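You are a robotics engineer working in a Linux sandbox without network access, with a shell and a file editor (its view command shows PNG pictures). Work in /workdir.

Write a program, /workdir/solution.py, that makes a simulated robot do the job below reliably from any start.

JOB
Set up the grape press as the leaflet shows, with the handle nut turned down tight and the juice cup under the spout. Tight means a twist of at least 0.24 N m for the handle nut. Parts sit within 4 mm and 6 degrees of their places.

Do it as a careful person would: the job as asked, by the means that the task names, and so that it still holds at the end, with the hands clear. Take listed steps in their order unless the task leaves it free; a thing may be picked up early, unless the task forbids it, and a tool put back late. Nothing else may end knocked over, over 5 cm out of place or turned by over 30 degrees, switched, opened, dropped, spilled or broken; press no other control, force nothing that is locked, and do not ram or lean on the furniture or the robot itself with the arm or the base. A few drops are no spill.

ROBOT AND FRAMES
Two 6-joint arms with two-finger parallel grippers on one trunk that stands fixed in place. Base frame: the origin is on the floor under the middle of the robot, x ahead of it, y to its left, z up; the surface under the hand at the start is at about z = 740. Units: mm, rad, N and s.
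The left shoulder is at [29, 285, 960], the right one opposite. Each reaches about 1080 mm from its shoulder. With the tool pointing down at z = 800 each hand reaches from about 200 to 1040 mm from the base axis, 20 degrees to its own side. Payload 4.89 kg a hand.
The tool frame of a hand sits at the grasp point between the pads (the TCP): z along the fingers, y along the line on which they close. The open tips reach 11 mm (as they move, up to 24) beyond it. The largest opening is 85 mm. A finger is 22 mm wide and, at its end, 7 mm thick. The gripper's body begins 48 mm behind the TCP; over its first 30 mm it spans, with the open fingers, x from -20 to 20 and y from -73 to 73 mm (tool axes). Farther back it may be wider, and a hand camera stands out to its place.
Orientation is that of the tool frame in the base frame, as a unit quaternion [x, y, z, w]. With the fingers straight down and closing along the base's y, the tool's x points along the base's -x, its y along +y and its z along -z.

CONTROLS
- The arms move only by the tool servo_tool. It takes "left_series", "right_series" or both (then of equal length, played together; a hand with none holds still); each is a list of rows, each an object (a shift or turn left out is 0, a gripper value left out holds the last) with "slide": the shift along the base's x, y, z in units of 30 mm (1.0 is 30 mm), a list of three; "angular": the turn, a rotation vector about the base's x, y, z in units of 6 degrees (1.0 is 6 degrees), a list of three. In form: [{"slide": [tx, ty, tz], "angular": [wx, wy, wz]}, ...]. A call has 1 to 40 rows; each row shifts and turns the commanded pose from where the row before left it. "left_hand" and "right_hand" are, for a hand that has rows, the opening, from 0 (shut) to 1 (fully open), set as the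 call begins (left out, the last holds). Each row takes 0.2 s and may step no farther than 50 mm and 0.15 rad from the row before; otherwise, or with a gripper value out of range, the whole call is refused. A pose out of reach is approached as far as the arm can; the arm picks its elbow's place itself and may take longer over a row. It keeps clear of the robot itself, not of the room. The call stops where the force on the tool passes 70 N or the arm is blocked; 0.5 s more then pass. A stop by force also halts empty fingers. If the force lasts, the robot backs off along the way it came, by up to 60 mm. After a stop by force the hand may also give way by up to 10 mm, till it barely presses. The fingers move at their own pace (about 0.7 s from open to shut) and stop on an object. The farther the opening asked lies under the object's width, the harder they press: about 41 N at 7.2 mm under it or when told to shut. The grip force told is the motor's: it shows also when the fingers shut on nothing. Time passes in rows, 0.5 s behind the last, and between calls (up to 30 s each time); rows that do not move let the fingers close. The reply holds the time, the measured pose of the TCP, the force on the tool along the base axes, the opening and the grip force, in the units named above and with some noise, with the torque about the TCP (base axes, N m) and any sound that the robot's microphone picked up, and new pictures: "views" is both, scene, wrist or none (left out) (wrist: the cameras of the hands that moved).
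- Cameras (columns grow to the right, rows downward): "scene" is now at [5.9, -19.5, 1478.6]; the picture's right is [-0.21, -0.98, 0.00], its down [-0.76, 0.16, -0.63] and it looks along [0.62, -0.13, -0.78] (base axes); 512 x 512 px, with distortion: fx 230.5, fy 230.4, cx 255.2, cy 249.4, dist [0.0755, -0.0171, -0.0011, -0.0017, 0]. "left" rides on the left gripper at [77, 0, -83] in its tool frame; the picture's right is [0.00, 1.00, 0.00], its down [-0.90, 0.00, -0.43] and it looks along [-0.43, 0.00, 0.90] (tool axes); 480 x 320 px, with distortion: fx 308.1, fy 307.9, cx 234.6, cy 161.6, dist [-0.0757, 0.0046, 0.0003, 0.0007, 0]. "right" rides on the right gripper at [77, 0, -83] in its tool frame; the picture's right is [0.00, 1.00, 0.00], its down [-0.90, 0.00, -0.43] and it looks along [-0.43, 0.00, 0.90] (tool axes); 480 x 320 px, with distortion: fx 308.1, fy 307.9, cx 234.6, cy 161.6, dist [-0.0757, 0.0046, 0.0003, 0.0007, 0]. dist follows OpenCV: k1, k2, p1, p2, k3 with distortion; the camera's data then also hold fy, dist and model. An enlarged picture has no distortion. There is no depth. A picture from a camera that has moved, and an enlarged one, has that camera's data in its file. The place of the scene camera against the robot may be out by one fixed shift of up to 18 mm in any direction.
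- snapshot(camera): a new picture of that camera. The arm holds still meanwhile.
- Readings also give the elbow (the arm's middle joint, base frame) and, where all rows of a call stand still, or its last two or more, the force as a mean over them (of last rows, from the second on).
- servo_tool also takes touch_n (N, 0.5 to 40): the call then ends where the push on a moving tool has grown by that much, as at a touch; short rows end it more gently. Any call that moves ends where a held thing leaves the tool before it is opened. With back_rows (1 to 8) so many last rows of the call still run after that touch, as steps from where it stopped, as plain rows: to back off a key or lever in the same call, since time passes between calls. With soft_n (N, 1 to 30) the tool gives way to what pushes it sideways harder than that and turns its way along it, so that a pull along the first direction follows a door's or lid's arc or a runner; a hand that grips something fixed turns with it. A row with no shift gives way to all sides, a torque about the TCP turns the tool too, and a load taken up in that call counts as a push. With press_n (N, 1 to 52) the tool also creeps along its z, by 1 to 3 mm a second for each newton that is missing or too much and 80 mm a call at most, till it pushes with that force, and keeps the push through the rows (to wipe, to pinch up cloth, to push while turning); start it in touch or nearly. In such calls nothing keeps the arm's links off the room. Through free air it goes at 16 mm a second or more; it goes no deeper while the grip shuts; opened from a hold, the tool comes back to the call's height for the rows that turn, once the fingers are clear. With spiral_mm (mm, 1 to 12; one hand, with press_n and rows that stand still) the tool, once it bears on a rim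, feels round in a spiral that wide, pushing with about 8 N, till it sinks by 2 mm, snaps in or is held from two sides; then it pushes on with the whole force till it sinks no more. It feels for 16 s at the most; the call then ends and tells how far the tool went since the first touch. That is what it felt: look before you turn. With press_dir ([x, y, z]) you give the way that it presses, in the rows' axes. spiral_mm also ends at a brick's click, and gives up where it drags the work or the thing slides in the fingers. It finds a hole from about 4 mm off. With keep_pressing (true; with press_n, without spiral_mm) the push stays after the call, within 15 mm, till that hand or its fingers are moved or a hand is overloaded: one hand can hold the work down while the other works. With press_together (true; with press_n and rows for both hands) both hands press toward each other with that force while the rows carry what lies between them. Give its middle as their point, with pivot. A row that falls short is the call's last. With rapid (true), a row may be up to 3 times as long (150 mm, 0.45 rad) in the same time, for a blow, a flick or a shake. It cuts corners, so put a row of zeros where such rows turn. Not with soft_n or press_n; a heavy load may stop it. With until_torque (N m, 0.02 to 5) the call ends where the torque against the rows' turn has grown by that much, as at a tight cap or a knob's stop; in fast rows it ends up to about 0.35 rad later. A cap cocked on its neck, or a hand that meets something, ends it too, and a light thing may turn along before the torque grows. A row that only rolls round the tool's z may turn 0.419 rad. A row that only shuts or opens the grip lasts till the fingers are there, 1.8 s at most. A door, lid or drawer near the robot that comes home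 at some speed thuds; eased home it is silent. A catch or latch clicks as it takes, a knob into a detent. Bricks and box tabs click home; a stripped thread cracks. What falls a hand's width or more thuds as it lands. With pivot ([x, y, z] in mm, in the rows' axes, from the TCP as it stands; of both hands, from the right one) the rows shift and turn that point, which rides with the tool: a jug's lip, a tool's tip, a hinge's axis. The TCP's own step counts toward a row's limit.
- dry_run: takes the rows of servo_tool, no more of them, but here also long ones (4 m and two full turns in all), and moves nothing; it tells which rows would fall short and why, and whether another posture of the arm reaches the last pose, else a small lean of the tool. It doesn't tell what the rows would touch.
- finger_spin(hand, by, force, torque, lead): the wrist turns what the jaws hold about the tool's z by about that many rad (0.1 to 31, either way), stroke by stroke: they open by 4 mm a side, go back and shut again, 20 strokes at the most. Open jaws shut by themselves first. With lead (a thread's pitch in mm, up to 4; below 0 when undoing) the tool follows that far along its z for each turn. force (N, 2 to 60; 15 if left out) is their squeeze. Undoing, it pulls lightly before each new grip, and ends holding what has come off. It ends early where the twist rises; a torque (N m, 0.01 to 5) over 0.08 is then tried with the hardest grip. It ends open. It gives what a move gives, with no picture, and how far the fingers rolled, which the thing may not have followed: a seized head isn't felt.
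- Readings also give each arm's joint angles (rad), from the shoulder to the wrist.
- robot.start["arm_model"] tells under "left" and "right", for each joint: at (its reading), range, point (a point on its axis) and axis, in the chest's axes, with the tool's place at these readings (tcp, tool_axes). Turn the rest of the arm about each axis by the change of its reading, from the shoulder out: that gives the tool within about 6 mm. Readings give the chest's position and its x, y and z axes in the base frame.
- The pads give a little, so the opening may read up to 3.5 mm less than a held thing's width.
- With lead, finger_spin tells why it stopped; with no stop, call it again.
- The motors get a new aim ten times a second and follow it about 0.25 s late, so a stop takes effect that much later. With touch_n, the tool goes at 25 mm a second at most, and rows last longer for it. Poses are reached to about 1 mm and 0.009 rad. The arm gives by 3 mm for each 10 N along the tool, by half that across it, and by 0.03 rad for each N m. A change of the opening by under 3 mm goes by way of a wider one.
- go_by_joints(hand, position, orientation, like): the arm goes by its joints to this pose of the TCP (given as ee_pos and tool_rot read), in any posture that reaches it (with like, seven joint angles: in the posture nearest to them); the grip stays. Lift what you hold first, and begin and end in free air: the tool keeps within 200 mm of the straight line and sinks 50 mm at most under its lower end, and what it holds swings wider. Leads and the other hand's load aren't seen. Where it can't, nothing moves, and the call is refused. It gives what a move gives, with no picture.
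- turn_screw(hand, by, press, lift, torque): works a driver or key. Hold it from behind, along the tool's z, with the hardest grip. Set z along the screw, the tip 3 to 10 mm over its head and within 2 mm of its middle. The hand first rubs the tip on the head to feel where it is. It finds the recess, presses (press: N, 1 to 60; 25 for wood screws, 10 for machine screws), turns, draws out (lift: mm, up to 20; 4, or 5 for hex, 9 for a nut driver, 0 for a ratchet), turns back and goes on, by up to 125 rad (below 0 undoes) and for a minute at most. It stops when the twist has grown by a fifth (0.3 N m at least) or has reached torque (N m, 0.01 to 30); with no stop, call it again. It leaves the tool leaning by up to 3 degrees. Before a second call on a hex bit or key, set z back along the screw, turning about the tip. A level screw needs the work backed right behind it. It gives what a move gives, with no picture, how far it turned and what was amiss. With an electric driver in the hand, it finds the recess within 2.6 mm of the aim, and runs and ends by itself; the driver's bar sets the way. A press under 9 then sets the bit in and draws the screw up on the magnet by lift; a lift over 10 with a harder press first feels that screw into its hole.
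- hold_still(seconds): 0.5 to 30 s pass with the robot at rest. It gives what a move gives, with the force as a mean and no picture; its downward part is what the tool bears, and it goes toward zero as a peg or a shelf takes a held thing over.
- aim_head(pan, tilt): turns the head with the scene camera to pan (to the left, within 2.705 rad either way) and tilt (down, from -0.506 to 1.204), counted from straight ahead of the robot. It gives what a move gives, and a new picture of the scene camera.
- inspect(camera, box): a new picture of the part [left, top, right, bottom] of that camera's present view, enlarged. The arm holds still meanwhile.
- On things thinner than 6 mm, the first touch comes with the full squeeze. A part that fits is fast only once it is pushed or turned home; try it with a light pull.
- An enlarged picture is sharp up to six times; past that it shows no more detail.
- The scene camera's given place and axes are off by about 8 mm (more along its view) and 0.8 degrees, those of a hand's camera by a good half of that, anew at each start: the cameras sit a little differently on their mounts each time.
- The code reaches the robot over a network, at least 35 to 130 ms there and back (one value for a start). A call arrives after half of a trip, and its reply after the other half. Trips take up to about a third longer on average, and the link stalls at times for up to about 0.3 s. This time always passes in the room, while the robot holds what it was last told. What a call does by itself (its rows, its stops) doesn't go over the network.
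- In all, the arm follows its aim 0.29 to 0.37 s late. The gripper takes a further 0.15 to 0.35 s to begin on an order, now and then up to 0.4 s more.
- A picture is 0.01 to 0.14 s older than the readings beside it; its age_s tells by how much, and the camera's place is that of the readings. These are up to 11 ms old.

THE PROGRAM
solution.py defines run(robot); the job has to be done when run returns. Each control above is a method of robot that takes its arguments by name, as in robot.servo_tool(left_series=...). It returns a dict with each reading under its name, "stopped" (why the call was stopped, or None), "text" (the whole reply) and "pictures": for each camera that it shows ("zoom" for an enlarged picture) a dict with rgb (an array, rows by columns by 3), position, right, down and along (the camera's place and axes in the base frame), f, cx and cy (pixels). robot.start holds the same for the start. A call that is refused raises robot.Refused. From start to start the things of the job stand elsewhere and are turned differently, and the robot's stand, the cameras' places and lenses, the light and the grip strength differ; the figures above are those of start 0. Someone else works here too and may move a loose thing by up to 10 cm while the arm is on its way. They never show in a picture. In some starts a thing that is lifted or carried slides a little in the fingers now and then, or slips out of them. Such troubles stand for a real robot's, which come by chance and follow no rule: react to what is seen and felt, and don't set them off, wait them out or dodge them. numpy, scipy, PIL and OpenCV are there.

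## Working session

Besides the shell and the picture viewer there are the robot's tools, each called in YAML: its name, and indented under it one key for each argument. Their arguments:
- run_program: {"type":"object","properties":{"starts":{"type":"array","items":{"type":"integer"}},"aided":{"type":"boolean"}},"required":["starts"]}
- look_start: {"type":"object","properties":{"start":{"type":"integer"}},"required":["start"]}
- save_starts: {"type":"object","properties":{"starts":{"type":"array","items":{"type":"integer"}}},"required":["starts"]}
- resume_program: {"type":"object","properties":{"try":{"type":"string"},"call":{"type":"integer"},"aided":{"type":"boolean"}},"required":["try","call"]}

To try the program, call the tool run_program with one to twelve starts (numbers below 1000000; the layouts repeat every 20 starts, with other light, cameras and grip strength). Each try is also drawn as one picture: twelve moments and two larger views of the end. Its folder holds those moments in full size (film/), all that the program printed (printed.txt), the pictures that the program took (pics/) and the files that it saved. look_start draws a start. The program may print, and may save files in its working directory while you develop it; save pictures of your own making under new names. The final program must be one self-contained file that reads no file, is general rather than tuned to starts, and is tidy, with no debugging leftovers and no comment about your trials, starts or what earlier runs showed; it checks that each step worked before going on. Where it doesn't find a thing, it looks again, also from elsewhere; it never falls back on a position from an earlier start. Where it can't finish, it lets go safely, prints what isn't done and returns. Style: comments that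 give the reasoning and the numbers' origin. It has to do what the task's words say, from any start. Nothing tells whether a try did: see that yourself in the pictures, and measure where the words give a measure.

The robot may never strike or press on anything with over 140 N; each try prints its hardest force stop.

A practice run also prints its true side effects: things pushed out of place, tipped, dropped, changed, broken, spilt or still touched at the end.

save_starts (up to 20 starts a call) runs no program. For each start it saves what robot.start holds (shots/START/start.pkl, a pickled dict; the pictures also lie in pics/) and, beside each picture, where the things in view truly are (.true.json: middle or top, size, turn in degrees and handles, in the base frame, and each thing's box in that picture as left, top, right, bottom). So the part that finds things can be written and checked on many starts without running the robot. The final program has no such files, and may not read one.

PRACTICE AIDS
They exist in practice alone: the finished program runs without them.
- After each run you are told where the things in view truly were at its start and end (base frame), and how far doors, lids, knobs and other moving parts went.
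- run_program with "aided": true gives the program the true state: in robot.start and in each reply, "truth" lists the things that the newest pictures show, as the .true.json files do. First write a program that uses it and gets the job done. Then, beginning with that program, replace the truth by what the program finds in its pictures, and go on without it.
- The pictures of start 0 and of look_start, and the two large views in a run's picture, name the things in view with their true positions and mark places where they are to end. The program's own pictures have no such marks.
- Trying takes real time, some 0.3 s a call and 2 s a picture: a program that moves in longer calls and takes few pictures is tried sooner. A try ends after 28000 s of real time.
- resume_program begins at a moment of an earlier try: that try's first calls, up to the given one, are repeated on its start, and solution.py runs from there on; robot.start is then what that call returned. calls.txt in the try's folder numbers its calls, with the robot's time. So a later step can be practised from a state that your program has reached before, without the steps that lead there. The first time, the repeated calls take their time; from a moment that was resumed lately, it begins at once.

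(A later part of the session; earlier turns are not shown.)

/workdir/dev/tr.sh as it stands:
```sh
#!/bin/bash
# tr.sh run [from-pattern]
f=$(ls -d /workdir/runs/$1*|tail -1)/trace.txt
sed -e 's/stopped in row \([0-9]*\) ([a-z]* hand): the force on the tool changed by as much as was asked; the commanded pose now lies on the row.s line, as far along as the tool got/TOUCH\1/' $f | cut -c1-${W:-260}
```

```bash
cd /workdir; for r in 020_start4 020_start0 020_start2; do echo == $r; W=165 dev/tr.sh $r | grep -B7 -A4 'it stops' | grep -v grasp; done | head -90
```

```text
== 020_start4
[195 t444] lowered oak stave 0.02 calls 7 [-0.9 -1.   9.4] 35.00
[210 t471] hold r oak stave shift [ 5.9  0.5 -5.9] turn [ 0.1 -2.8 -0. ] q 0.95 ADOPT truth [-3.7  1.   5.9]
[218 t486] TOUCH {'touch_n': 12} [36.5 47.2 72.8] [-0.3 -0.1  0.6] 9.60
[219 t488] TOUCH {'touch_n': 12} [36.1 47.4 72.7] [1.4 0.1 1.5] 9.60
[220 t489] TOUCH {'touch_n': 12} [35.3 47.5 72.6] [ 0.7 -0.6  2.1] 9.60
[220 t489] lowered oak stave 12.61 calls 10 [ 0.7 -0.6  2.1] 34.20
[220 t489] PRINT oak stave: it stops 13 mm over its seat
[224 t496] hold r oak stave shift [-4.3 -0.3  1.6] turn [-0.2  2.6  0. ] q 1.00 ADOPT truth [-2.4  1.   4.5]
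[253 t545] lowered oak stave -4.66 calls 29 [-0.4 -0.2  0.4] 34.50
[264 t567] hold r oak stave shift [ 1.8  0.3 -0.3] turn [ 0.02 -0.29 -0.01] q 1.00  truth [-2.  -0.5 -0. ]
== 020_start0
[165 t345] lowered oak stave -0.57 calls 5 [ 0.1  0.3 10.7] 41.10
[181 t376] hold l oak stave shift [ 6.   0.4 -5.3] turn [ 0.2 -2.9 -0. ] q 1.00 ADOPT truth [-0.8  3.5  4.7]
[197 t400] TOUCH {'touch_n': 12} [57.5 16.8 73.6] [ 0.  -1.1  1. ] 10.00
[198 t401] TOUCH {'touch_n': 12} [56.6 17.9 73.8] [ 0.6 -0.6  1.5] 10.00
[199 t403] TOUCH {'touch_n': 12} [56.8 18.1 73.5] [-0.2 -0.4  1.5] 10.00
[199 t403] lowered oak stave 13.54 calls 18 [-0.2 -0.4  1.5] 40.60
[199 t403] PRINT oak stave: it stops 14 mm over its seat
[203 t408] hold l oak stave shift [-1.4 -0.7  0.3] turn [-0.4  1.   0. ] q 0.95  truth [-0.7  3.3  5. ]
[207 t418] TOUCH {'touch_n': 12} [57.9 16.8 73.2] [0.3 0.4 0.9] 10.00
[208 t420] TOUCH {'touch_n': 12} [57.2 17.  73.2] [ 1.1 -0.6  1. ] 10.00
[209 t421] TOUCH {'touch_n': 12} [57.  16.9 73.2] [ 0.2 -0.8  1.6] 10.00
[209 t421] lowered oak stave 13.17 calls 6 [ 0.2 -0.8  1.6] 40.70
[209 t421] PRINT oak stave: it stops 13 mm over its seat
[213 t427] hold l oak stave shift [-4.2 -0.4  1.4] turn [-0.3  2.3 -0. ] q 1.00 ADOPT truth [-1.1  2.5  4. ]
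[226 t450] lowered oak stave -4.37 calls 13 [ 1.4 -2.7  5.2] 41.10
[241 t476] hold l oak stave shift [ 6.4  0.5 -6.1] turn [ 0.3 -3.1  0. ] q 0.98 ADOPT truth [-1.2  4.   5.6]
[246 t487] TOUCH {'touch_n': 12} [-54.7 -18.   72.9] [ 1.  -0.5  1.2] 10.00
[247 t488] TOUCH {'touch_n': 12} [-54.6 -18.1  72.9] [ 0.8 -0.1  1.4] 10.00
[248 t490] TOUCH {'touch_n': 12} [-55.9 -17.4  72.9] [ 0.5 -1.1  1.2] 10.00
[248 t490] lowered oak stave 12.92 calls 7 [ 0.5 -1.1  1.2] 40.50
[248 t490] PRINT oak stave: it stops 13 mm over its seat
[252 t495] hold l oak stave shift [-5.9 -0.8  4.5] turn [-0.4  3.5  0.1] q 0.93 ADOPT truth [-0.3  1.9  2.5]
[255 t504] TOUCH {'touch_n': 10} [-55.3 -17.8  77.5] [ 0.4 -0.6  1.1] 10.00
[262 t514] lowered oak stave -2.27 calls 10 [ 0.8 -3.   3.7] 40.90
== 020_start2
[111 t249] lowered oak stave -0.56 calls 8 [-0.1 -0.3  6.9] 37.30
[126 t278] hold l oak stave shift [ 5.8  0.1 -5.5] turn [ 0.4 -2.7  0.1] q 0.98 ADOPT truth [-0.   2.3  4.9]
[134 t293] TOUCH {'touch_n': 12} [56.7 17.4 73.3] [0.2 0.  1.3] 10.00
[135 t295] TOUCH {'touch_n': 12} [56.9 17.3 73. ] [ 1.1 -0.8  2.3] 10.00
[136 t296] TOUCH {'touch_n': 12} [57.  17.1 72.8] [ 0.5 -0.3  1. ] 10.00
[136 t296] lowered oak stave 12.79 calls 10 [ 0.5 -0.3  1. ] 37.30
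[136 t296] PRINT oak stave: it stops 13 mm over its seat
[140 t302] hold l oak stave shift [-7.3 -1.   2.8] turn [-0.5  3.7  0. ] q 0.98 ADOPT truth [0.7 1.2 3.2]
[152 t323] lowered oak stave -3.42 calls 12 [ 0.  -2.6  4. ] 38.20
[164 t351] hold r oak stave shift [ 0.98 -0.29 -0.63] turn [-0.12 -0.    0.04] q 0.88  truth [-1.5 -0.7  0.2]
--
[199 t427] lowered oak stave -0.46 calls 3 [-1.2  0.7  8.9] 37.90
[214 t457] hold l oak stave shift [ 6.2 -0.5 -5.5] turn [ 0.1 -2.9 -0. ] q 0.98 ADOPT truth [-0.4  3.1  4.9]
[220 t469] TOUCH {'touch_n': 12} [-55.6 -18.5  73.3] [-0.3 -0.2  0.9] 10.10
[221 t470] TOUCH {'touch_n': 12} [-56.  -18.4  73. ] [ 0.8 -0.1  0.6] 10.10
[222 t472] TOUCH {'touch_n': 12} [-56.1 -18.6  72.8] [ 0.5 -0.7  1.5] 10.10
[222 t472] lowered oak stave 12.76 calls 8 [ 0.5 -0.7  1.5] 37.60
[222 t472] PRINT oak stave: it stops 13 mm over its seat
[226 t478] hold l oak stave shift [-6.1 -0.3  2.3] turn [-0.1  3.2 -0.1] q 1.00 ADOPT truth [0.7 1.8 2.8]
[239 t500] lowered oak stave -4.29 calls 13 [-0.5 -1.7  2.6] 37.00
[254 t525] hold l oak stave shift [ 0.42 -0.5  -0.31] turn [ 0.32 -0.11  0.03] q 0.98  truth [ 0.3  1.3 -0.6]
```

```bash
cd /workdir && for r in 020_start4 020_start0 020_start2; do echo == $r; W=165 dev/tr.sh $r | grep -E 'lowered|sight|cpu|SOUND|STOP|hold . (bask|oak sp|thr|hand|press|strai)' | sed -e 's/^\[[0-9]* t[0-9]*\] //' | cut -c1-130; done
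```

```text
== 020_start4
hold l strainer disc shift [ 0.01 -0.47 -0.21] turn [-0.23  0.51 -0.01] q 0.75  truth [-1.   1.4  0. ]
lowered strainer disc 0.11 calls 4 [-0.9  1.3  5.8] 35.70
hold l pressing plate shift [-0.23 -0.3   0.41] turn [ 0.27 -0.15 -0.01] q 0.81  truth [-0.82  0.75 -0.72]
lowered pressing plate -0.04 calls 3 [-0.4  1.2  1.1] 34.20
lowered oak stave 0.14 calls 7 [-1.1  0.   9.4] 35.40
lowered oak stave 0.05 calls 4 [-1.   1.2 10.1] 34.60
lowered oak stave -0.08 calls 4 [-1.2 -1.1 10.3] 35.20
lowered oak stave 0.15 calls 3 [-1.6 -0.9  9.7] 35.20
lowered oak stave -2.67 calls 8 [-0.6  1.6  4.2] 34.90
lowered oak stave 0.07 calls 8 [-0.6 -0.4  1.3] 35.00
lowered oak stave 0.02 calls 7 [-0.9 -1.   9.4] 35.00
lowered oak stave 12.61 calls 10 [ 0.7 -0.6  2.1] 34.20
lowered oak stave -4.66 calls 29 [-0.4 -0.2  0.4] 34.50
lowered oak stave -0.60 calls 3 [-2.2 -0.3  8.6] 34.30
lowered oak stave -0.06 calls 3 [-1.8  0.9  9.6] 34.30
hold r basket hoop shift [2.8 1.5 1.8] turn [ 2.8 -0.2 -0. ] q 0.62 ADOPT truth [-1.5 -2.2  2.1]
lowered basket hoop -0.93 calls 5 [ 0.8 -0.9  6.6] 35.30
hold r basket hoop shift [ 1.2 -0.5  0.3] turn [ 0.1  -0.11  0.  ] q 0.75  truth [-2.6 -2.   1.5]
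hold r oak spacer shift [ 1.4  0.2 -0.4] turn [-0.02  0.32  0.  ] q 0.93  truth [-1.8 -1.4  0.1]
lowered oak spacer -0.09 calls 3 [-0.2 -0.6  7.6] 34.90
hold r oak spacer shift [ 0.95  0.37 -0.22] turn [ 0.14  0.23 -0.01] q 0.89  truth [-1.6 -0.9 -0.6]
lowered oak spacer 0.05 calls 4 [-1.4 -0.6 10.8] 34.80
hold r thrust washer shift [-1.1  0.2  1.1] turn [ 0.1  4.3 -0. ] q 0.93 ADOPT truth [ 0.1 -0.4 -1.6]
lowered thrust washer 1.09 calls 4 [-0.4 -0.7  1.7] 35.20
hold r handle nut shift [ 0.55  0.41 -1.  ] turn [0.11 0.03 0.14] q 0.81  truth None
lowered handle nut 0.20 calls 3 [-0.6 -0.8  8.8] 35.60
sight handle nut [1.7 0.5 0. ] 0.78
STOP stopped in row 12 (right hand): the torque grew by the amount asked; the commanded pose is now the measured one {'press_n': 4
sight handle nut [-0.04 -0.26  0.  ] 0.61
sight juice cup [0.12 0.61 0.  ] 0.59
cpu 52.54 foot [680.7 -40.1 740.5] spout 179.91
== 020_start0
hold l strainer disc shift [-1.1  0.4  0.1] turn [-0.08  0.8   0.  ] q 0.66  truth [ 0.39  0.12 -0.63]
lowered strainer disc 0.04 calls 7 [-0.1  0.2  6.9] 40.70
STOP stopped in row 8 (left hand): the held thing left the tool; the commanded pose is now the measured one {} [-122.  -261.3  193
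hold r pressing plate shift [-0.   -0.04  0.35] turn [-0.33  0.58  0.01] q 0.88  truth [-1.5 -0.8 -0.4]
lowered pressing plate 0.24 calls 4 [-0.6 -1.3  8.2] 40.40
lowered oak stave -0.16 calls 4 [-1.3  0.4 10.1] 41.00
lowered oak stave -0.08 calls 8 [-2.3 -2.7 10.8] 40.70
lowered oak stave 0.03 calls 4 [-1.5  0.1  9.6] 40.90
lowered oak stave -0.57 calls 5 [ 0.1  0.3 10.7] 41.10
lowered oak stave 13.54 calls 18 [-0.2 -0.4  1.5] 40.60
lowered oak stave 13.17 calls 6 [ 0.2 -0.8  1.6] 40.70
lowered oak stave -4.37 calls 13 [ 1.4 -2.7  5.2] 41.10
lowered oak stave 12.92 calls 7 [ 0.5 -1.1  1.2] 40.50
lowered oak stave -2.27 calls 10 [ 0.8 -3.   3.7] 40.90
lowered oak stave -0.18 calls 6 [-1.1 -1.1  9.1] 41.20
lowered oak stave -0.00 calls 5 [-2.6  1.4  7.2] 41.10
lowered oak stave -0.24 calls 8 [-0.5  0.4  8.6] 41.10
lowered oak stave -0.80 calls 7 [-1.4 -1.2  7.1] 41.00
hold r basket hoop shift [1.7 1.7 5.8] turn [ 4.3 -0.7  0.2] q 0.68 ADOPT truth [-1.1 -1.3 -0.3]
lowered basket hoop 0.71 calls 6 [ 0.3 -0.5  8.8] 40.50
hold r basket hoop shift [ 0.67  0.04 -0.34] turn [ 0.9   0.43 -0.  ] q 0.79  truth [-2.3 -1.2 -0.5]
hold r oak spacer shift [ 1.4  0.1 -0.9] turn [ 0.    0.29 -0.  ] q 0.97  truth [-2.  -0.5  0.1]
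lowered oak spacer 0.34 calls 8 [-0.8  0.1  9.2] 40.50
hold r oak spacer shift [ 1.2 -0.1 -0.7] turn [-0.08  0.25  0.  ] q 0.99  truth [-2.4 -0.8  0.2]
lowered oak spacer 0.04 calls 8 [0.5 0.6 1.3] 40.60
hold r thrust washer shift [-1.1 -0.1  0.8] turn [ 0.2  3.6 -0. ] q 0.84 ADOPT truth [-0.6  0.5 -1.2]
lowered thrust washer 0.92 calls 4 [-0.1  0.4  1.1] 40.50
hold r handle nut shift [-1.5  0.2 -0.6] turn [ 0.2  3.4 -0. ] q 0.80 ADOPT truth None
lowered handle nut -0.22 calls 7 [-5.8 -1.   5.7] 40.90
sight handle nut [1.9 0.3 0. ] 0.79
STOP stopped in row 12 (right hand): the torque grew by the amount asked; the commanded pose is now the measured one {'press_n': 4
sight handle nut [-0.33 -0.03  0.  ] 0.62
sight juice cup [1.2 0.2 0. ] 0.65
cpu 54.42 foot [730.4 -90.1 740.5] spout 180.03
== 020_start2
hold l strainer disc shift [ 1.4 -0.9 -0.1] turn [-0.38  0.2   0.  ] q 0.85  truth [ 0.8  1.1 -0.8]
lowered strainer disc 0.31 calls 4 [-1.7 -0.5 -0.1] 38.00
hold l pressing plate shift [-0.   -0.97 -0.01] turn [ 0.12 -0.04 -0.01] q 0.80  truth [ 0.59  0.61 -0.67]
lowered pressing plate 0.28 calls 4 [-0.7  3.2  5.2] 37.90
lowered oak stave -0.09 calls 5 [-0.7 -2.1  8.3] 37.90
lowered oak stave -0.56 calls 8 [-0.1 -0.3  6.9] 37.30
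lowered oak stave 12.79 calls 10 [ 0.5 -0.3  1. ] 37.30
lowered oak stave -3.42 calls 12 [ 0.  -2.6  4. ] 38.20
lowered oak stave -0.09 calls 5 [-1.7 -0.6  9.8] 37.50
lowered oak stave -0.26 calls 4 [-1.4 -0.3  8.5] 37.70
lowered oak stave -0.46 calls 3 [-1.2  0.7  8.9] 37.90
lowered oak stave 12.76 calls 8 [ 0.5 -0.7  1.5] 37.60
lowered oak stave -4.29 calls 13 [-0.5 -1.7  2.6] 37.00
lowered oak stave -0.08 calls 6 [ 1.  -0.1  8. ] 37.60
lowered oak stave -0.07 calls 8 [-0.8  0.1  8.8] 37.60
lowered oak stave -0.18 calls 4 [-0.5  0.6  8.5] 38.20
hold r basket hoop shift [2.  1.1 1. ] turn [ 0.1 -1.3  0. ] q 0.38  truth [-1.2 -1.   6.3]
lowered basket hoop -1.26 calls 5 [ 0.3 -1.3  5.5] 37.70
hold r basket hoop shift [-0.76  0.89  0.46] turn [ 1.   3.9 -0. ] q 0.44  truth [-0.2 -0.3  6.7]
hold r oak spacer shift [ 1.1 -0.3 -0.3] turn [ 0.11  0.37 -0.  ] q 0.93  truth [-2.   1.2  0.4]
lowered oak spacer 0.24 calls 4 [ 0.4 -0.3  8.8] 38.20
hold l oak spacer shift [ 3.  -0.8 -0.4] turn [ 0.19 -0.09 -0.  ] q 0.94 ADOPT truth [-0.1  1.9 -0.1]
lowered oak spacer -0.70 calls 8 [0.  0.8 8.4] 35.80
hold r thrust washer shift [-0.63 -0.5   0.08] turn [ 0.   2.8 -0. ] q 0.89 ADOPT truth [-0.51  0.92 -0.26]
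lowered thrust washer -0.22 calls 6 [-0.6 -0.1  7.6] 37.60
hold r handle nut shift [ 0.01 -0.22 -0.6 ] turn [-0.13  0.29  0.11] q 0.79  truth None
lowered handle nut 0.30 calls 3 [ 1.4 -0.9  6.7] 37.40
sight handle nut [2.7 0.6 0. ] 0.72
STOP stopped in row 11 (right hand): the torque grew by the amount asked; the commanded pose is now the measured one {'press_n': 4
sight handle nut [-0.48 -0.21  0.  ] 0.62
sight juice cup [-1.3  0.4  0. ] 0.64
cpu 59.78 foot [829.9 -90.2 740.8] spout 180.18
```

```bash
cd /workdir && wc -l src/*.py dev/*.py && cat src/10_geom.py src/20_pic.py
```

```text
   77 src/10_geom.py
  266 src/20_pic.py
  184 src/30_parts.py
   61 src/35_room.py
  257 src/40_arm.py
  162 src/50_survey.py
  400 src/60_job.py
   13 src/70_run.py
   40 dev/base0.py
   40 dev/collect.py
   14 dev/data.py
   15 dev/kin.py
    8 dev/leaf.py
   35 dev/lib.py
   13 dev/mont.py
   19 dev/show.py
   77 dev/trace.py
   76 dev/vis0.py
 1757 total
"""Sets up the grape press in the leaflet's order.

Order: strainer, pressing plate, ten staves, hoop, two spacers, washer, handle nut, cup.
Lengths are mm and angles degrees. A tool pose is (x, y, z, heading, lean, roll): with all
angles 0 the fingers point down and close along y, and a lean swings them toward the heading.
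The sizes of the parts and of the gripper were triangulated from hand camera pictures.
"""
from contextlib import suppress
from itertools import product

import cv2
import numpy as np
from scipy.optimize import least_squares
from scipy.spatial.transform import Rotation

TABLE = 740.0                           # the task's figure; the press's fit refines it
FLOOR, RING, TIP = 60.0, 80.0, 240.0    # pan floor, socket ring and spindle tip over the table
SOCKET_R, RING_IN, RING_OUT, PAN_R = 59.0, 49.8, 71.0, 94.0
SPOUT_R = 123.0                         # the spout's mouth from the spindle
STAVE_W, STAVE_T, STAVE_L = 26.0, 10.0, 110.0
RACK_FLOOR, RACK_TOP = 6.0, 22.0
RACK_SLOTS = [(x, y) for x in (-80, -40, 0, 40, 80) for y in (-26, 26)]

CAMERA = np.array([77.0, 0.0, -83.0])   # nominal place of a hand camera in the tool frame
CAMERA_TILT = 25.5                      # it looks this much toward the fingers
DOWN = np.diag([-1.0, 1.0, -1.0])
UP = np.array([0.0, 0.0, 1.0])


class Trouble(Exception):
    """A step did not work; the text says what was seen or felt."""


def rot(yaw=0.0, lean=0.0, roll=0.0):
    return Rotation.from_euler("ZYX", [yaw, -lean, roll], degrees=True).as_matrix()


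def axes(pose):
    return rot(*pose[3:]) @ DOWN


def angles(R):
    yaw, pitch, roll = Rotation.from_matrix(R @ DOWN).as_euler("ZYX", degrees=True)
    return np.array([yaw, -pitch, roll])


def way(yaw):
    """The level unit vector with this heading."""
    return np.array([np.cos(np.radians(yaw)), np.sin(np.radians(yaw)), 0.0])


def bearing(v):
    return float(np.degrees(np.arctan2(v[1], v[0])))


def wrap(angle, period=360.0):
    return (angle + period / 2) % period - period / 2


def unit(v):
    return v / np.linalg.norm(v, axis=-1, keepdims=True)


def apart(a, b):
    """Level distance."""
    return float(np.hypot(a[0] - b[0], a[1] - b[1]))


def tilt(R):
    """How far these axes' z is from upright."""
    return float(np.degrees(np.arccos(min(1.0, R[2, 2]))))


def raised(pose, dz):
    return np.r_[pose[:2], pose[2] + dz, pose[3:]]


# ---------------------------------------------------------------- pictures and outlines

def sample(image, uv):
    uv = np.clip(np.nan_to_num(uv), -1e4, 1e4).astype(np.float32)
    return cv2.remap(image, uv[..., 0], uv[..., 1], cv2.INTER_LINEAR,
                     borderMode=cv2.BORDER_REPLICATE)


# Hues as (log red/green, log green/blue) against the table, and how far they may stray.
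COLOURS = {"oak": ((0.23, 0.35), (0.11, 0.14)), "brass": ((0.10, 0.55), (0.20, 0.30)),
           "red": ((0.95, 0.05), (0.70, 0.22)), "steel": ((0.0, 0.0), (0.12, 0.10)),
           "cream": ((0.02, 0.10), (0.10, 0.13))}


class Picture:
    """A picture with its camera model.

    mount is the camera's error, a shift and a turn, and cast is the hue it gives the table."""

    def __init__(self, data, mount=np.zeros(6), cast=None):
        self.rgb = np.asarray(data["rgb"]).astype(np.float32)
        self.f = np.array([data["f"], data.get("fy", data["f"])], float)
        self.c = np.array([data["cx"], data["cy"]], float)
        self.dist = np.array(data.get("dist", np.zeros(5)), float)
        self.given_p = np.array(data["position"], float)
        self.given_R = Rotation.from_matrix(
            np.array([data["right"], data["down"], data["along"]], float).T).as_matrix()
        self.set_mount(mount)
        self.balls = None       # the gripper's, for a hand camera
        log = np.log(cv2.GaussianBlur(self.rgb, (0, 0), 0.8) + 8)
        self.hue, self.cast = log[..., :2] - log[..., 1:], cast
        if cast is None:
            # All else here is warmer than the grey table, so the coolest pixels tell the cast.
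            lit = self.hue[log[..., 1] > np.percentile(log[..., 1], 40)]
            self.cast = np.median(lit[lit.sum(1) <= np.percentile(lit.sum(1), 35)], axis=0)
        # The square root evens out the grain between dark and bright faces.
        self.tone = cv2.GaussianBlur(np.sqrt(self.rgb + 4) * 16, (0, 0), 0.8)

    def colour(self, name):
        """For each pixel, 0 to 1: how near its hue is to that colour's."""
        middle, spread = COLOURS[name]
        off = (self.hue - self.cast - middle) / spread
        return np.exp(-0.5 * ((off * off) ** 2).sum(-1)).astype(np.float32)

    def share_of(self, name, points):
        """How much of these points shows that colour."""
        uv = self.project(points)
        return float((sample(self.colour(name), uv[None])[0] * self.shows(uv, 0)).mean())

    def set_mount(self, mount):
        self.p = self.given_p + self.given_R @ mount[:3]
        self.R = self.given_R @ Rotation.from_rotvec(np.radians(mount[3:])).as_matrix()

    def project(self, points):
        d = (np.asarray(points, float) - self.p) @ self.R
        # Points behind or far beside the camera are sent well outside the picture.
        x = np.clip(d[..., :2] / np.maximum(d[..., 2:], 1e-3), -1.6, 1.6)
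        if self.dist.any():
            k1, k2, p1, p2, k3 = self.dist
            a, b = x[..., 0], x[..., 1]
            r2 = a * a + b * b
            g = 1 + r2 * (k1 + r2 * (k2 + r2 * k3))
            x = np.stack([a * g + 2 * p1 * a * b + p2 * (r2 + 2 * a * a),
                          b * g + p1 * (r2 + 2 * b * b) + 2 * p2 * a * b], -1)
        return x * self.f + self.c

    def shows(self, uv, border=3):
        size = np.array(self.rgb.shape[1::-1])
        return np.all((uv >= border) & (uv < size - 1 - border), axis=-1)

    def pixel(self, point):
        """The size of a pixel at that point, in mm."""
        return float((point - self.p) @ self.R[:, 2] / self.f[0])


class Outline:
    """Points on edges, each with the edge's direction."""

    def __init__(self, points, tangents):
        self.points, self.tangents = np.asarray(points, float), np.asarray(tangents, float)

    def __add__(self, other):
        return Outline(np.vstack([self.points, other.points]),
                       np.vstack([self.tangents, other.tangents]))

    def __getitem__(self, keep):
        return Outline(self.points[keep], self.tangents[keep])

    def placed(self, p, R=np.eye(3)):
        return Outline(self.points @ R.T + p, self.tangents @ R.T)


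def joined(outlines):
    return sum(outlines[1:], outlines[0])


def circle(radius, z, count=48):
    a = (np.arange(count) + 0.5) * 2 * np.pi / count
    return Outline(np.c_[radius * np.cos(a), radius * np.sin(a), np.full(count, z)],
                   np.c_[-np.sin(a), np.cos(a), np.zeros(count)])


def line(a, b, count):
    """Points on the middle part of a straight edge, away from its corners."""
    a, b = np.array(a, float), np.array(b, float)
    share = (np.arange(count)[:, None] + 1.0) / (count + 1)
    return Outline(a + share * (b - a), np.tile(unit(b - a), (count, 1)))


def rectangle(long, short, z):
    x, y = long / 2, short / 2
    return joined([line((-x, s * y, z), (x, s * y, z), 6) + line((s * x, -y, z), (s * x, y, z), 3)
                   for s in (1, -1)])


def find_edges(pic, outline, reach):
    """Looks across each outline point, reach pixels either way, for the nearest strong edge.

    Gives the edges' pixels, their normals, and where there was one."""
    uv = pic.project(outline.points)
    t = pic.project(outline.points + 0.5 * outline.tangents) - uv + 1e-9
    normal = unit(np.c_[-t[:, 1], t[:, 0]])
    steps = np.arange(-reach - 1.0, reach + 1.01, 0.5)
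    profile = sample(pic.tone, uv[:, None] + steps[None, :, None] * normal[:, None])
    slope = np.linalg.norm(profile[:, 2:] - profile[:, :-2], axis=-1)
    steps, middle = steps[2:-2], slope[:, 1:-1]
    peaks = (middle >= slope[:, :-2]) & (middle >= slope[:, 2:])
    k = (peaks * np.sqrt(middle) * np.exp(-0.5 * (steps / reach) ** 2)).argmax(1)
    i = np.arange(len(k))
    a, b, c = slope[i, k], slope[i, k + 1], slope[i, k + 2]
    fine = np.clip(0.5 * (a - c) / np.minimum(a - 2 * b + c, -1e-6), -1, 1)
    found = peaks[i, k] & (b > 3.0) & pic.shows(uv)     # 3 lies just over the grain's slope
    return uv + (steps[k] + 0.5 * fine)[:, None] * normal, normal, found


def fit(pic, model, guess, leeway, reaches):
    """Moves the numbers in guess till the outline model(numbers) lies on the picture's edges.

    leeway is how far each number is expected to be off, and reaches are the search widths in
    pixels, pass by pass. Gives the numbers and the share of points that lie on an edge."""
    x = np.zeros(len(guess))        # in units of the leeway
    for reach in reaches:
        uv, normal, found = find_edges(pic, model(guess + x * leeway), reach)
        drawn = np.array([pic.project(model(guess + (x + step) * leeway).points)
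                          for step in np.vstack([np.zeros(len(x)), 0.05 * np.eye(len(x))])])
        misses = ((drawn - uv) * normal).sum(-1)[:, found]
        slopes, step = (misses[1:] - misses[0]) / 0.05, np.zeros(len(x))
        for spread in np.maximum(0.5, reach / np.array([1, 2, 3, 4, 4, 4])):
            # Far misses count little, and as neighbours err alike, four count as one reading.
            weights = slopes / (4 * (spread ** 2 + (misses[0] + step @ slopes) ** 2))
            step = -np.linalg.solve(weights @ slopes.T + np.eye(len(x)), weights @ misses[0] + x)
        x = x + step
    hits = np.abs(misses[0] + step @ slopes) < max(0.9, reach / 2)
    return guess + x * leeway, float(hits.sum() / max(pic.shows(drawn[0]).sum(), 20))


class Map:
    """A square of the table, redrawn from one picture as if seen from straight above."""

    def __init__(self, pic, centre, half, cell):
        self.pic, self.cell, self.fields = pic, cell, {}
        side = np.arange(-half, half + cell / 2, cell)
        self.xy = np.stack(np.meshgrid(centre[0] + side, centre[1] + side, indexing="ij"), -1)

    def level(self, image, z):
        """The image laid on the plane at height z; 0 where the picture does not reach."""
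        uv = self.pic.project(np.dstack([self.xy, np.full(self.xy.shape[:2], z)]))
        shown = self.pic.shows(uv, 1)
        values = sample(image, uv)
        return values * (shown[..., None] if values.ndim == 3 else shown), shown

    def edge_field(self, z):
        """Edge directions as doubled angles, so that dark-light and light-dark count alike."""
        if z not in self.fields:
            tone, shown = self.level(self.pic.tone, z)
            gx, gy = np.gradient(cv2.GaussianBlur(tone, (0, 0), 0.6), axis=(0, 1))
            inside = cv2.erode(shown.astype(np.uint8), np.ones((7, 7), np.uint8))
            weight = inside / ((gx * gx + gy * gy).sum(-1) + 12.0)
            self.fields[z] = [(part.sum(-1) * weight).astype(np.float32)
                              for part in (gx * gx - gy * gy, 2 * gx * gy)]
        return self.fields[z]

    def gather(self, field, points, weights):
        """For each cell, the weighted sum of the field at these offsets from it."""
        cells = np.round(points[:, :2] / self.cell).astype(int)
        half = np.abs(cells).max()
        kernel = np.zeros((2 * half + 1,) * 2, np.float32)
        np.add.at(kernel, tuple((cells + half).T), weights)
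        return cv2.filter2D(field, -1, kernel, borderType=cv2.BORDER_CONSTANT)

    def match(self, outline):
        """How well the outline, shifted to each cell, lies on edges: 1 at best."""
        score = 0.0
        heights = np.round(outline.points[:, 2], 1)
        for z in np.unique(heights):
            part = outline[heights == z]
            tx, ty = part.tangents[:, 0], part.tangents[:, 1]
            for field, weights in zip(self.edge_field(z), (ty * ty - tx * tx, -2 * tx * ty)):
                score = score + self.gather(field, part.points, weights)
        return score / len(heights)

    def peaks(self, score, count, spacing):
        """The best cells, at least spacing apart, as (score, xy)."""
        score, found = score.copy(), []
        for _ in range(count):
            i = np.unravel_index(score.argmax(), score.shape)
            found.append((float(score[i]), self.xy[i]))
            score[np.linalg.norm(self.xy - self.xy[i], axis=-1) < spacing] = -1
        return found


# The ring's top: its two rims and the ten sockets, which lie 18 degrees off the spout.
SOCKET_RING = joined(
    [circle(RING_IN, 0), circle(RING_OUT, 0)]
    + [rectangle(STAVE_W + 0.2, STAVE_T + 0.2, 0).placed(SOCKET_R * way(a), rot(a + 90))
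       for a in range(18, 360, 36)])


def pan_candidates(pic):
    """The places ahead of the robot that look most like a red dish of the pan's size."""
    top = Map(pic, (700, 0), 700, 5.0)
    dish = np.vstack([circle(r, 0, 2 * r).points for r in range(5, int(PAN_R), 5)])
    score = top.gather(top.level(pic.colour("red"), TABLE + RING)[0], dish, 1 / len(dish))
    return [np.r_[xy, TABLE + RING] for value, xy in top.peaks(score, 3, 150) if value > 0.4]


def find_ring(pic, near, half):
    """The socket ring's middle and yaw (up to a multiple of 36) in one picture, or None."""
    top = Map(pic, near, half + 80, 1.25)
    # An uncalibrated camera may see the ring some 15 mm too high or too low.
    for z in near[2] + np.array([0, 8, -8, 16, -16]):
        score, xy, yaw = max((top.peaks(top.match(SOCKET_RING.placed(z * UP, rot(yaw))), 1, 0)[0]
                              + (yaw,) for yaw in range(-18, 18, 3)), key=lambda found: found[0])
        ring, share = fit(pic, lambda x: SOCKET_RING.placed(x[:3], rot(x[3])),
                          np.r_[xy, z, yaw], np.array([8, 8, 15, 3.0]), (4, 3, 2, 2))
        if score > 0.4 and share > 0.6:
            return ring
    return None


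def calibrate(pics, rings):
    """Fits the camera's mount and the ring's place together to views from several sides.

    Gives the mount, the ring (x, y, z, yaw) and the median miss in pixels."""
    edges = [find_edges(pic, SOCKET_RING.placed(ring[:3], rot(ring[3])), 2)
             for pic, ring in zip(pics, rings)]
    # Each view numbered the sockets by its own yaw.
    turns = [36 * round((ring[3] - rings[0][3]) / 36) for ring in rings]
    leeway = np.array([5, 5, 5, 0.5, 0.5, 0.5])     # the task's figures for a hand camera

    # A view's given place is unsteady by 0.1 mm, so each may also slide by half a pixel.
    leeway = np.r_[leeway, np.full(4, np.inf), np.full(2 * len(pics), 0.5)]

    def misses(x):
        off = []
        for pic, (uv, normal, found), turn, slide in zip(pics, edges, turns, x[10:].reshape(-1, 2)):
            pic.set_mount(x[:6])
            points = SOCKET_RING.placed(x[6:9], rot(x[9] + turn)).points
            off.append(((pic.project(points) + slide - uv) * normal).sum(1)[found])
        return np.concatenate(off + [0.4 * x / leeway])

    x = least_squares(misses, np.r_[np.zeros(6), rings[0], np.zeros(2 * len(pics))]).x
    x = least_squares(misses, x, loss="soft_l1", f_scale=0.5).x
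    return x[:6], x[6:10], float(max(np.median(np.abs(misses(x))), np.abs(x[10:]).max() / 4))
```

```bash
cd /workdir && cat src/30_parts.py src/35_room.py
```

```text
# ---------------------------------------------------------------- the parts

class Kind:
    """What a part looks like. Its own frame lies in the middle of its underside.

    It is made of tiers, which are cones (bottom, top, radius there, radius there, bore), and of
    boxes (half length, half width, top). edges show from anywhere above, the face points have
    its colour, and period is its symmetry in yaw (0: round)."""

    def __init__(self, name, colour, face, tiers=(), boxes=(), edges=None, period=0):
        self.name, self.colour, self.face = name, colour, face.points
        self.tiers, self.boxes, self.period = tiers, boxes, period
        tops = [rim(radius, top) for _, top, _, radius, _ in tiers]
        self.edges = joined(tops + [rim(tier[4], tier[1]) for tier in tiers[-1:]] + [edges] * bool(edges))
        self.radius = float(np.hypot(*self.edges.points[:, :2].T).max())
        self.height = max([tier[1] for tier in tiers] + [box[2] for box in boxes])

    def hull(self):
        """Points on its outside, under 20 mm apart."""
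        rims = [circle(r, z, int(r / 2) + 4).points for bottom, top, low, high, bore in self.tiers
                for r in np.arange(max(low, high), bore, -19) for z in (bottom, top)]
        faces = [[(x, y, z)] for length, width, top in self.boxes for y in (-width, width)
                 for x in np.linspace(-length, length, int(length / 10) + 2)
                 for z in np.linspace(0, top, int(top / 20) + 2)]
        return np.vstack(rims + faces)

    def contains(self, points):
        """Which points lie in it by over 0.3 mm."""
        x, y, z = np.moveaxis(points, -1, 0)
        r, inside = np.hypot(x, y), np.zeros(x.shape, bool)
        for bottom, top, low, high, bore in self.tiers:
            depth = np.interp(z, (bottom, top), (low, high)) - r
            inside |= (z > bottom + 0.3) & (z < top - 0.3) & (depth > 0.3) & (depth < high - bore - 0.3)
        return inside

    def outline(self, eye):
        """The edges that show from this point of its own frame, with its sides' contours."""
        parts = [self.edges]
        for bottom, top, low, high, _ in self.tiers:
            parts.append(rim(low, bottom))
            aside = np.degrees(np.arccos(min(1.0, high / np.hypot(*eye[:2]))))
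            for u in (way(bearing(eye) + aside), way(bearing(eye) - aside)):
                if top - bottom > 10 and aside:
                    parts.append(line(low * u + bottom * UP, high * u + top * UP, int(top - bottom) // 3))
        outline = joined(parts)
        rays = unit(eye - outline.points)[:, None] * np.arange(1.0, 150.0)[:, None]
        return outline[~self.contains(outline.points[:, None] + rays).any(1)]


class Bar(Kind):
    """A part that is one box with rounded edges."""

    def outline(self, eye):
        half = np.array(self.boxes[0]) / (1, 1, 2)
        eye = eye - half[2] * UP
        parts = []
        for i, j, k in ((0, 1, 2), (1, 2, 0), (2, 0, 1)):
            for signs in ((1, 1), (1, -1), (-1, 1), (-1, -1)):
                # An edge makes a contour where just one of its two faces shows; the rounding
                # draws the contour in toward the hidden face.
                shown = [sign * eye[axis] > half[axis] for axis, sign in zip((j, k), signs)]
                if shown[0] != shown[1]:
                    middle = np.zeros(3)
                    middle[[j, k]] = signs * half[[j, k]]
                    towards = unit((eye - middle)[[j, k]])
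                    out = np.array([-towards[1], towards[0]])
                    middle[[j, k]] += ROUNDING * (out * np.sign(out @ signs) - signs)
                    along = np.eye(3)[i] * (half[i] - ROUNDING)
                    parts.append(line(middle - along, middle + along, int(6 + half[i] / 4)))
        return joined(parts).placed(half[2] * UP)


def rim(radius, z):
    return circle(radius, z, int(12 + radius))


ROUNDING = 1.5
STAVE = Bar("oak stave", "oak", line((-13, 0, STAVE_L), (13, 0, STAVE_L), 3),
            boxes=[(STAVE_W / 2, STAVE_T / 2, STAVE_L)],
            edges=rectangle(STAVE_W - 0.6, STAVE_T - 0.6, STAVE_L), period=180)


def rack_kind(slots):
    """The rack with staves in these slots; its base is 206 by 92."""
    base = [line((-103, 46 * s, RACK_TOP), (103, 46 * s, RACK_TOP), 16)
            + line((103 * s, -46, RACK_TOP), (103 * s, 46, RACK_TOP), 8) for s in (1, -1)]
    tops = [STAVE.edges.placed([x, y, RACK_FLOOR]) for x, y in slots]
    face = Outline(*[np.vstack([STAVE.face + (x, y, RACK_FLOOR) for x, y in slots])] * 2)
    return Kind("stave rack", "oak", face, boxes=[(103, 46, RACK_TOP)], edges=joined(base + tops), period=180)


NUT_ARM = 54.3      # from the hub's middle to a ball's
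STRAINER = Kind("strainer disc", "steel", circle(32, 3), [(0, 3, 47, 47, 6.6), (3, 24, 12, 12, 6.6)])
PLATE = Kind("pressing plate", "oak", circle(38, 15), [(0, 15.2, 47, 47, 6.4), (15.2, 61.4, 12.8, 12.8, 6.4)])
HOOP = Kind("basket hoop", "red", circle(60, 23), [(0, 23, 72, 68, 52.7)])
SPACER = Kind("oak spacer", "oak", circle(16, 30), [(0, 30, 24, 24, 7.8)])
WASHER = Kind("thrust washer", "brass", circle(13, 8), [(0, 8, 18, 18, 7.2)])
CUP = Kind("juice cup", "cream", circle(24.6, 42, 12) + circle(15, 42, 36), [(0, 42.2, 22.8, 26, 23.3)])
NUT = Kind("handle nut", "red", line((-60, 0, 16), (-8, 0, 16), 8) + line((8, 0, 16), (60, 0, 16), 8),
           [(0, 22, 15, 15, 6.2)], [(NUT_ARM + 8, 8, 19)],
           joined([line((18 * s, y, 11), (46 * s, y, 11), 6) for s in (1, -1) for y in (-5, 5)]
                  + [circle(8, 11, 12)[circle(8, 11, 12).points[:, 0] * s > -5].placed([NUT_ARM * s, 0, 0])
                     for s in (1, -1)]), 180)
RACK = rack_kind(RACK_SLOTS)


class Sighting:
    """A part seen at place (the middle of its underside), turned by yaw."""

    def __init__(self, kind, place, yaw, quality=1.0):
        self.kind, self.place, self.yaw, self.quality = kind, place, yaw, quality

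    def hull(self, margin=0.0):
        """Points round it, that much farther out."""
        points = self.kind.hull()
        points[:, :2] *= 1 + margin / self.kind.radius
        return points @ rot(self.yaw).T + self.place

    def solids(self):
        return ([solid(self.place, max(low, high), bottom, top, bore)
                 for bottom, top, low, high, bore in self.kind.tiers]
                + [solid(self.place, 0, 0, top, 0, self.yaw, half) for *half, top in self.kind.boxes])


def unhidden(pic, points, balls):
    """Which points the camera sees past these balls, which are grown to close their gaps."""
    rays, centres = points - pic.p, balls[:, :3] - pic.p
    depth = unit(rays) @ centres.T
    aside = np.sqrt(np.maximum((centres ** 2).sum(1) - depth ** 2, 0))
    before = (depth > 30) & (depth < np.linalg.norm(rays, axis=1)[:, None] + 8)
    return ~(before & (aside < balls[:, 3] + 4)).any(1)


def locate(pic, kind, place, R, leeway, reach=3.0, pivot=None):
    """Fits a part's pose to its edges. Gives its place, its axes and the share of edges seen.

    leeway is how far it may be shifted along its own axes and turned about them, through pivot;
    reach is how far off its edges may lie, in mm."""
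    pivot = place if pivot is None else pivot
    outline = kind.outline(R.T @ (pic.p - place))
    if pic.balls is not None:
        outline = outline[unhidden(pic, outline.points @ R.T + place, pic.balls)]
    leeway = np.array(leeway, float)
    free = leeway > 0

    def pose(numbers):
        x = np.zeros(6)
        x[free] = numbers
        turn = Rotation.from_rotvec(R @ x[3:], degrees=True).as_matrix()
        return pivot + turn @ (place - pivot) + R @ x[:3], turn @ R

    reaches = np.maximum(2.0, np.array([reach, reach / 2, reach / 4, 0.5]) / pic.pixel(place + R[:, 2] * kind.height / 2))
    x, share = fit(pic, lambda x: outline.placed(*pose(x)), np.zeros(free.sum()), leeway[free], reaches)
    return *pose(x), share


def refine(pic, kind, place, yaw, reach=3.0):
    """Fits a standing part's place. The quality is the share of its edges and colour seen."""
    place, R, share = locate(pic, kind, place, rot(yaw), (2, 2, 0, 0, 0, 2 * bool(kind.period)), reach)
    colour = pic.share_of(kind.colour, kind.face @ R.T + place)
    return Sighting(kind, place, bearing(R[:, 0]), share * min(1.0, colour / 0.7))


def find(top, kind, level, count=3):
    """The best sightings of this kind on a map, standing at that height."""
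    face, _ = top.level(top.pic.colour(kind.colour), level + kind.face[0, 2])
    # Between two yaws the outermost edge moves by two cells.
    turns = int(np.ceil(kind.period / np.degrees(2 * top.cell / kind.radius))) or 1
    best, best_yaw = np.zeros(face.shape), np.zeros(face.shape)
    for yaw in np.arange(turns) * kind.period / turns:
        R = rot(yaw)
        score = (np.maximum(top.match(kind.edges.placed(level * UP, R)), 0)
                 * top.gather(face, kind.face @ R.T, 1 / len(kind.face)))
        best_yaw[score > best] = yaw
        best = np.maximum(best, score)
    found = []
    for score, xy in top.peaks(best, count, min(kind.radius, 30)):
        if score > 0.2:
            yaw = best_yaw[np.all(top.xy == xy, axis=-1)][0]
            found.append(refine(top.pic, kind, np.r_[xy, level], yaw, 2.0))
            found[-1].quality = np.sqrt(found[-1].quality * score)
    return sorted(found, key=lambda sighting: -sighting.quality)


# ---------------------------------------------------------------- the room

def tip_reach(opening):
    """How far the finger tips stand beyond the TCP: they swing on links 57 mm long."""
    return np.sqrt(57.1 ** 2 - (opening / 2 - 4.9) ** 2) - 33


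def gripper_balls(opening):
    """Balls (x, y, z, radius) in the tool frame that fill the gripper and its camera."""
    half, tip = opening / 2, tip_reach(opening)
    swing = np.radians(41.2) - np.arcsin((half - 4.9) / 57.1)
    heel, joint = (half + 8, tip - 43), (half + 25.8, tip - 50)
    elbow = (30.6 + 31.8 * np.cos(swing - 0.13), -83 + 31.8 * np.sin(swing - 0.13))
    balls = [(10, half + y, tip - z, 1) for y in (1, 6) for z in (1, 12, 24, 36)]
    for a, b, x, radius in ((heel, joint, 5, 6.5), (joint, elbow, 7.5, 6.5), (heel, (12.7, -76.6), 14, 6)):
        balls += [(x, y, z, radius) for y, z in np.linspace(a, b, 4)]
    balls += [(10, 8, -59, 11), (10, 22, -59, 11), (15, 22, -82, 16)]
    balls = np.vstack([np.array(balls) * (sx, sy, 1, 1) for sx in (1, -1) for sy in (1, -1)])
    body = [(0, 0, z, 41) for z in (-115, -145, -175, -205)]
    cable_box = [(-53, y, z, 3) for y in (-14, -5, 5, 14) for z in (-86, -115)]
    return np.vstack([balls, body, cable_box, [(84, 0, -97, 19), (58, 0, -110, 14)]])


def solid(place, radius, bottom, top, bore=0.0, yaw=0.0, half=(0.0, 0.0)):
    """An upright box of these half sizes, widened by radius; heights count from place."""
    return [*place[:2], np.radians(yaw), *half, radius, bore, place[2] + bottom, place[2] + top]


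class Room:
    """Where the press and the parts stand, and what has been fitted so far."""

    def __init__(self, ring):
        self.foot = np.r_[ring[:2], ring[2] - RING]     # the table under the spindle
        self.spout = 180.0                              # its bearing from the spindle
        self.things = []                                # every part that no hand holds

    def solids(self, without=()):
        out = way(self.spout)
        solids = [solid(self.foot, PAN_R + 2, 45, RING, RING_IN), solid(self.foot, RING_IN, 45, FLOOR),
                  solid(self.foot, 6, FLOOR, TIP),
                  solid(self.foot + 105 * out, 6, 52, 68, 0, self.spout, (16, 0))]
        solids += [solid(self.foot + 100 * way(self.spout + a), 19, 0, 60) for a in (60, 180, 300)]
        for thing in self.things:
            if thing not in without:
                solids += thing.solids()
        return np.array(solids)

    def clearance(self, balls, solids):
        """The least gap between the balls and the solids, the table and the leaflet."""
        x, y, yaw, half_x, half_y, radius, bore, bottom, top = solids.T
        dx, dy, z = balls[:, :1] - x, balls[:, 1:2] - y, balls[:, 2:3]
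        along, across = dx * np.cos(yaw) + dy * np.sin(yaw), dy * np.cos(yaw) - dx * np.sin(yaw)
        out = np.hypot(np.maximum(np.abs(along) - half_x, 0), np.maximum(np.abs(across) - half_y, 0))
        beside = np.maximum(out - radius, bore - out)
        gap = np.hypot(np.maximum(beside, 0), np.maximum(np.maximum(z - top, bottom - z), 0)).min(1)
        high = balls[:, 2] - self.foot[2]
        # The leaflet's foot is 180 to 200 mm behind the spindle, and it leans back by over 1 in 5.
        leaflet = 165 + 0.2 * high + (balls[:, :3] - self.foot) @ way(self.spout)
        return float((np.minimum(gap, np.minimum(high, leaflet)) - balls[:, 3]).min())
```

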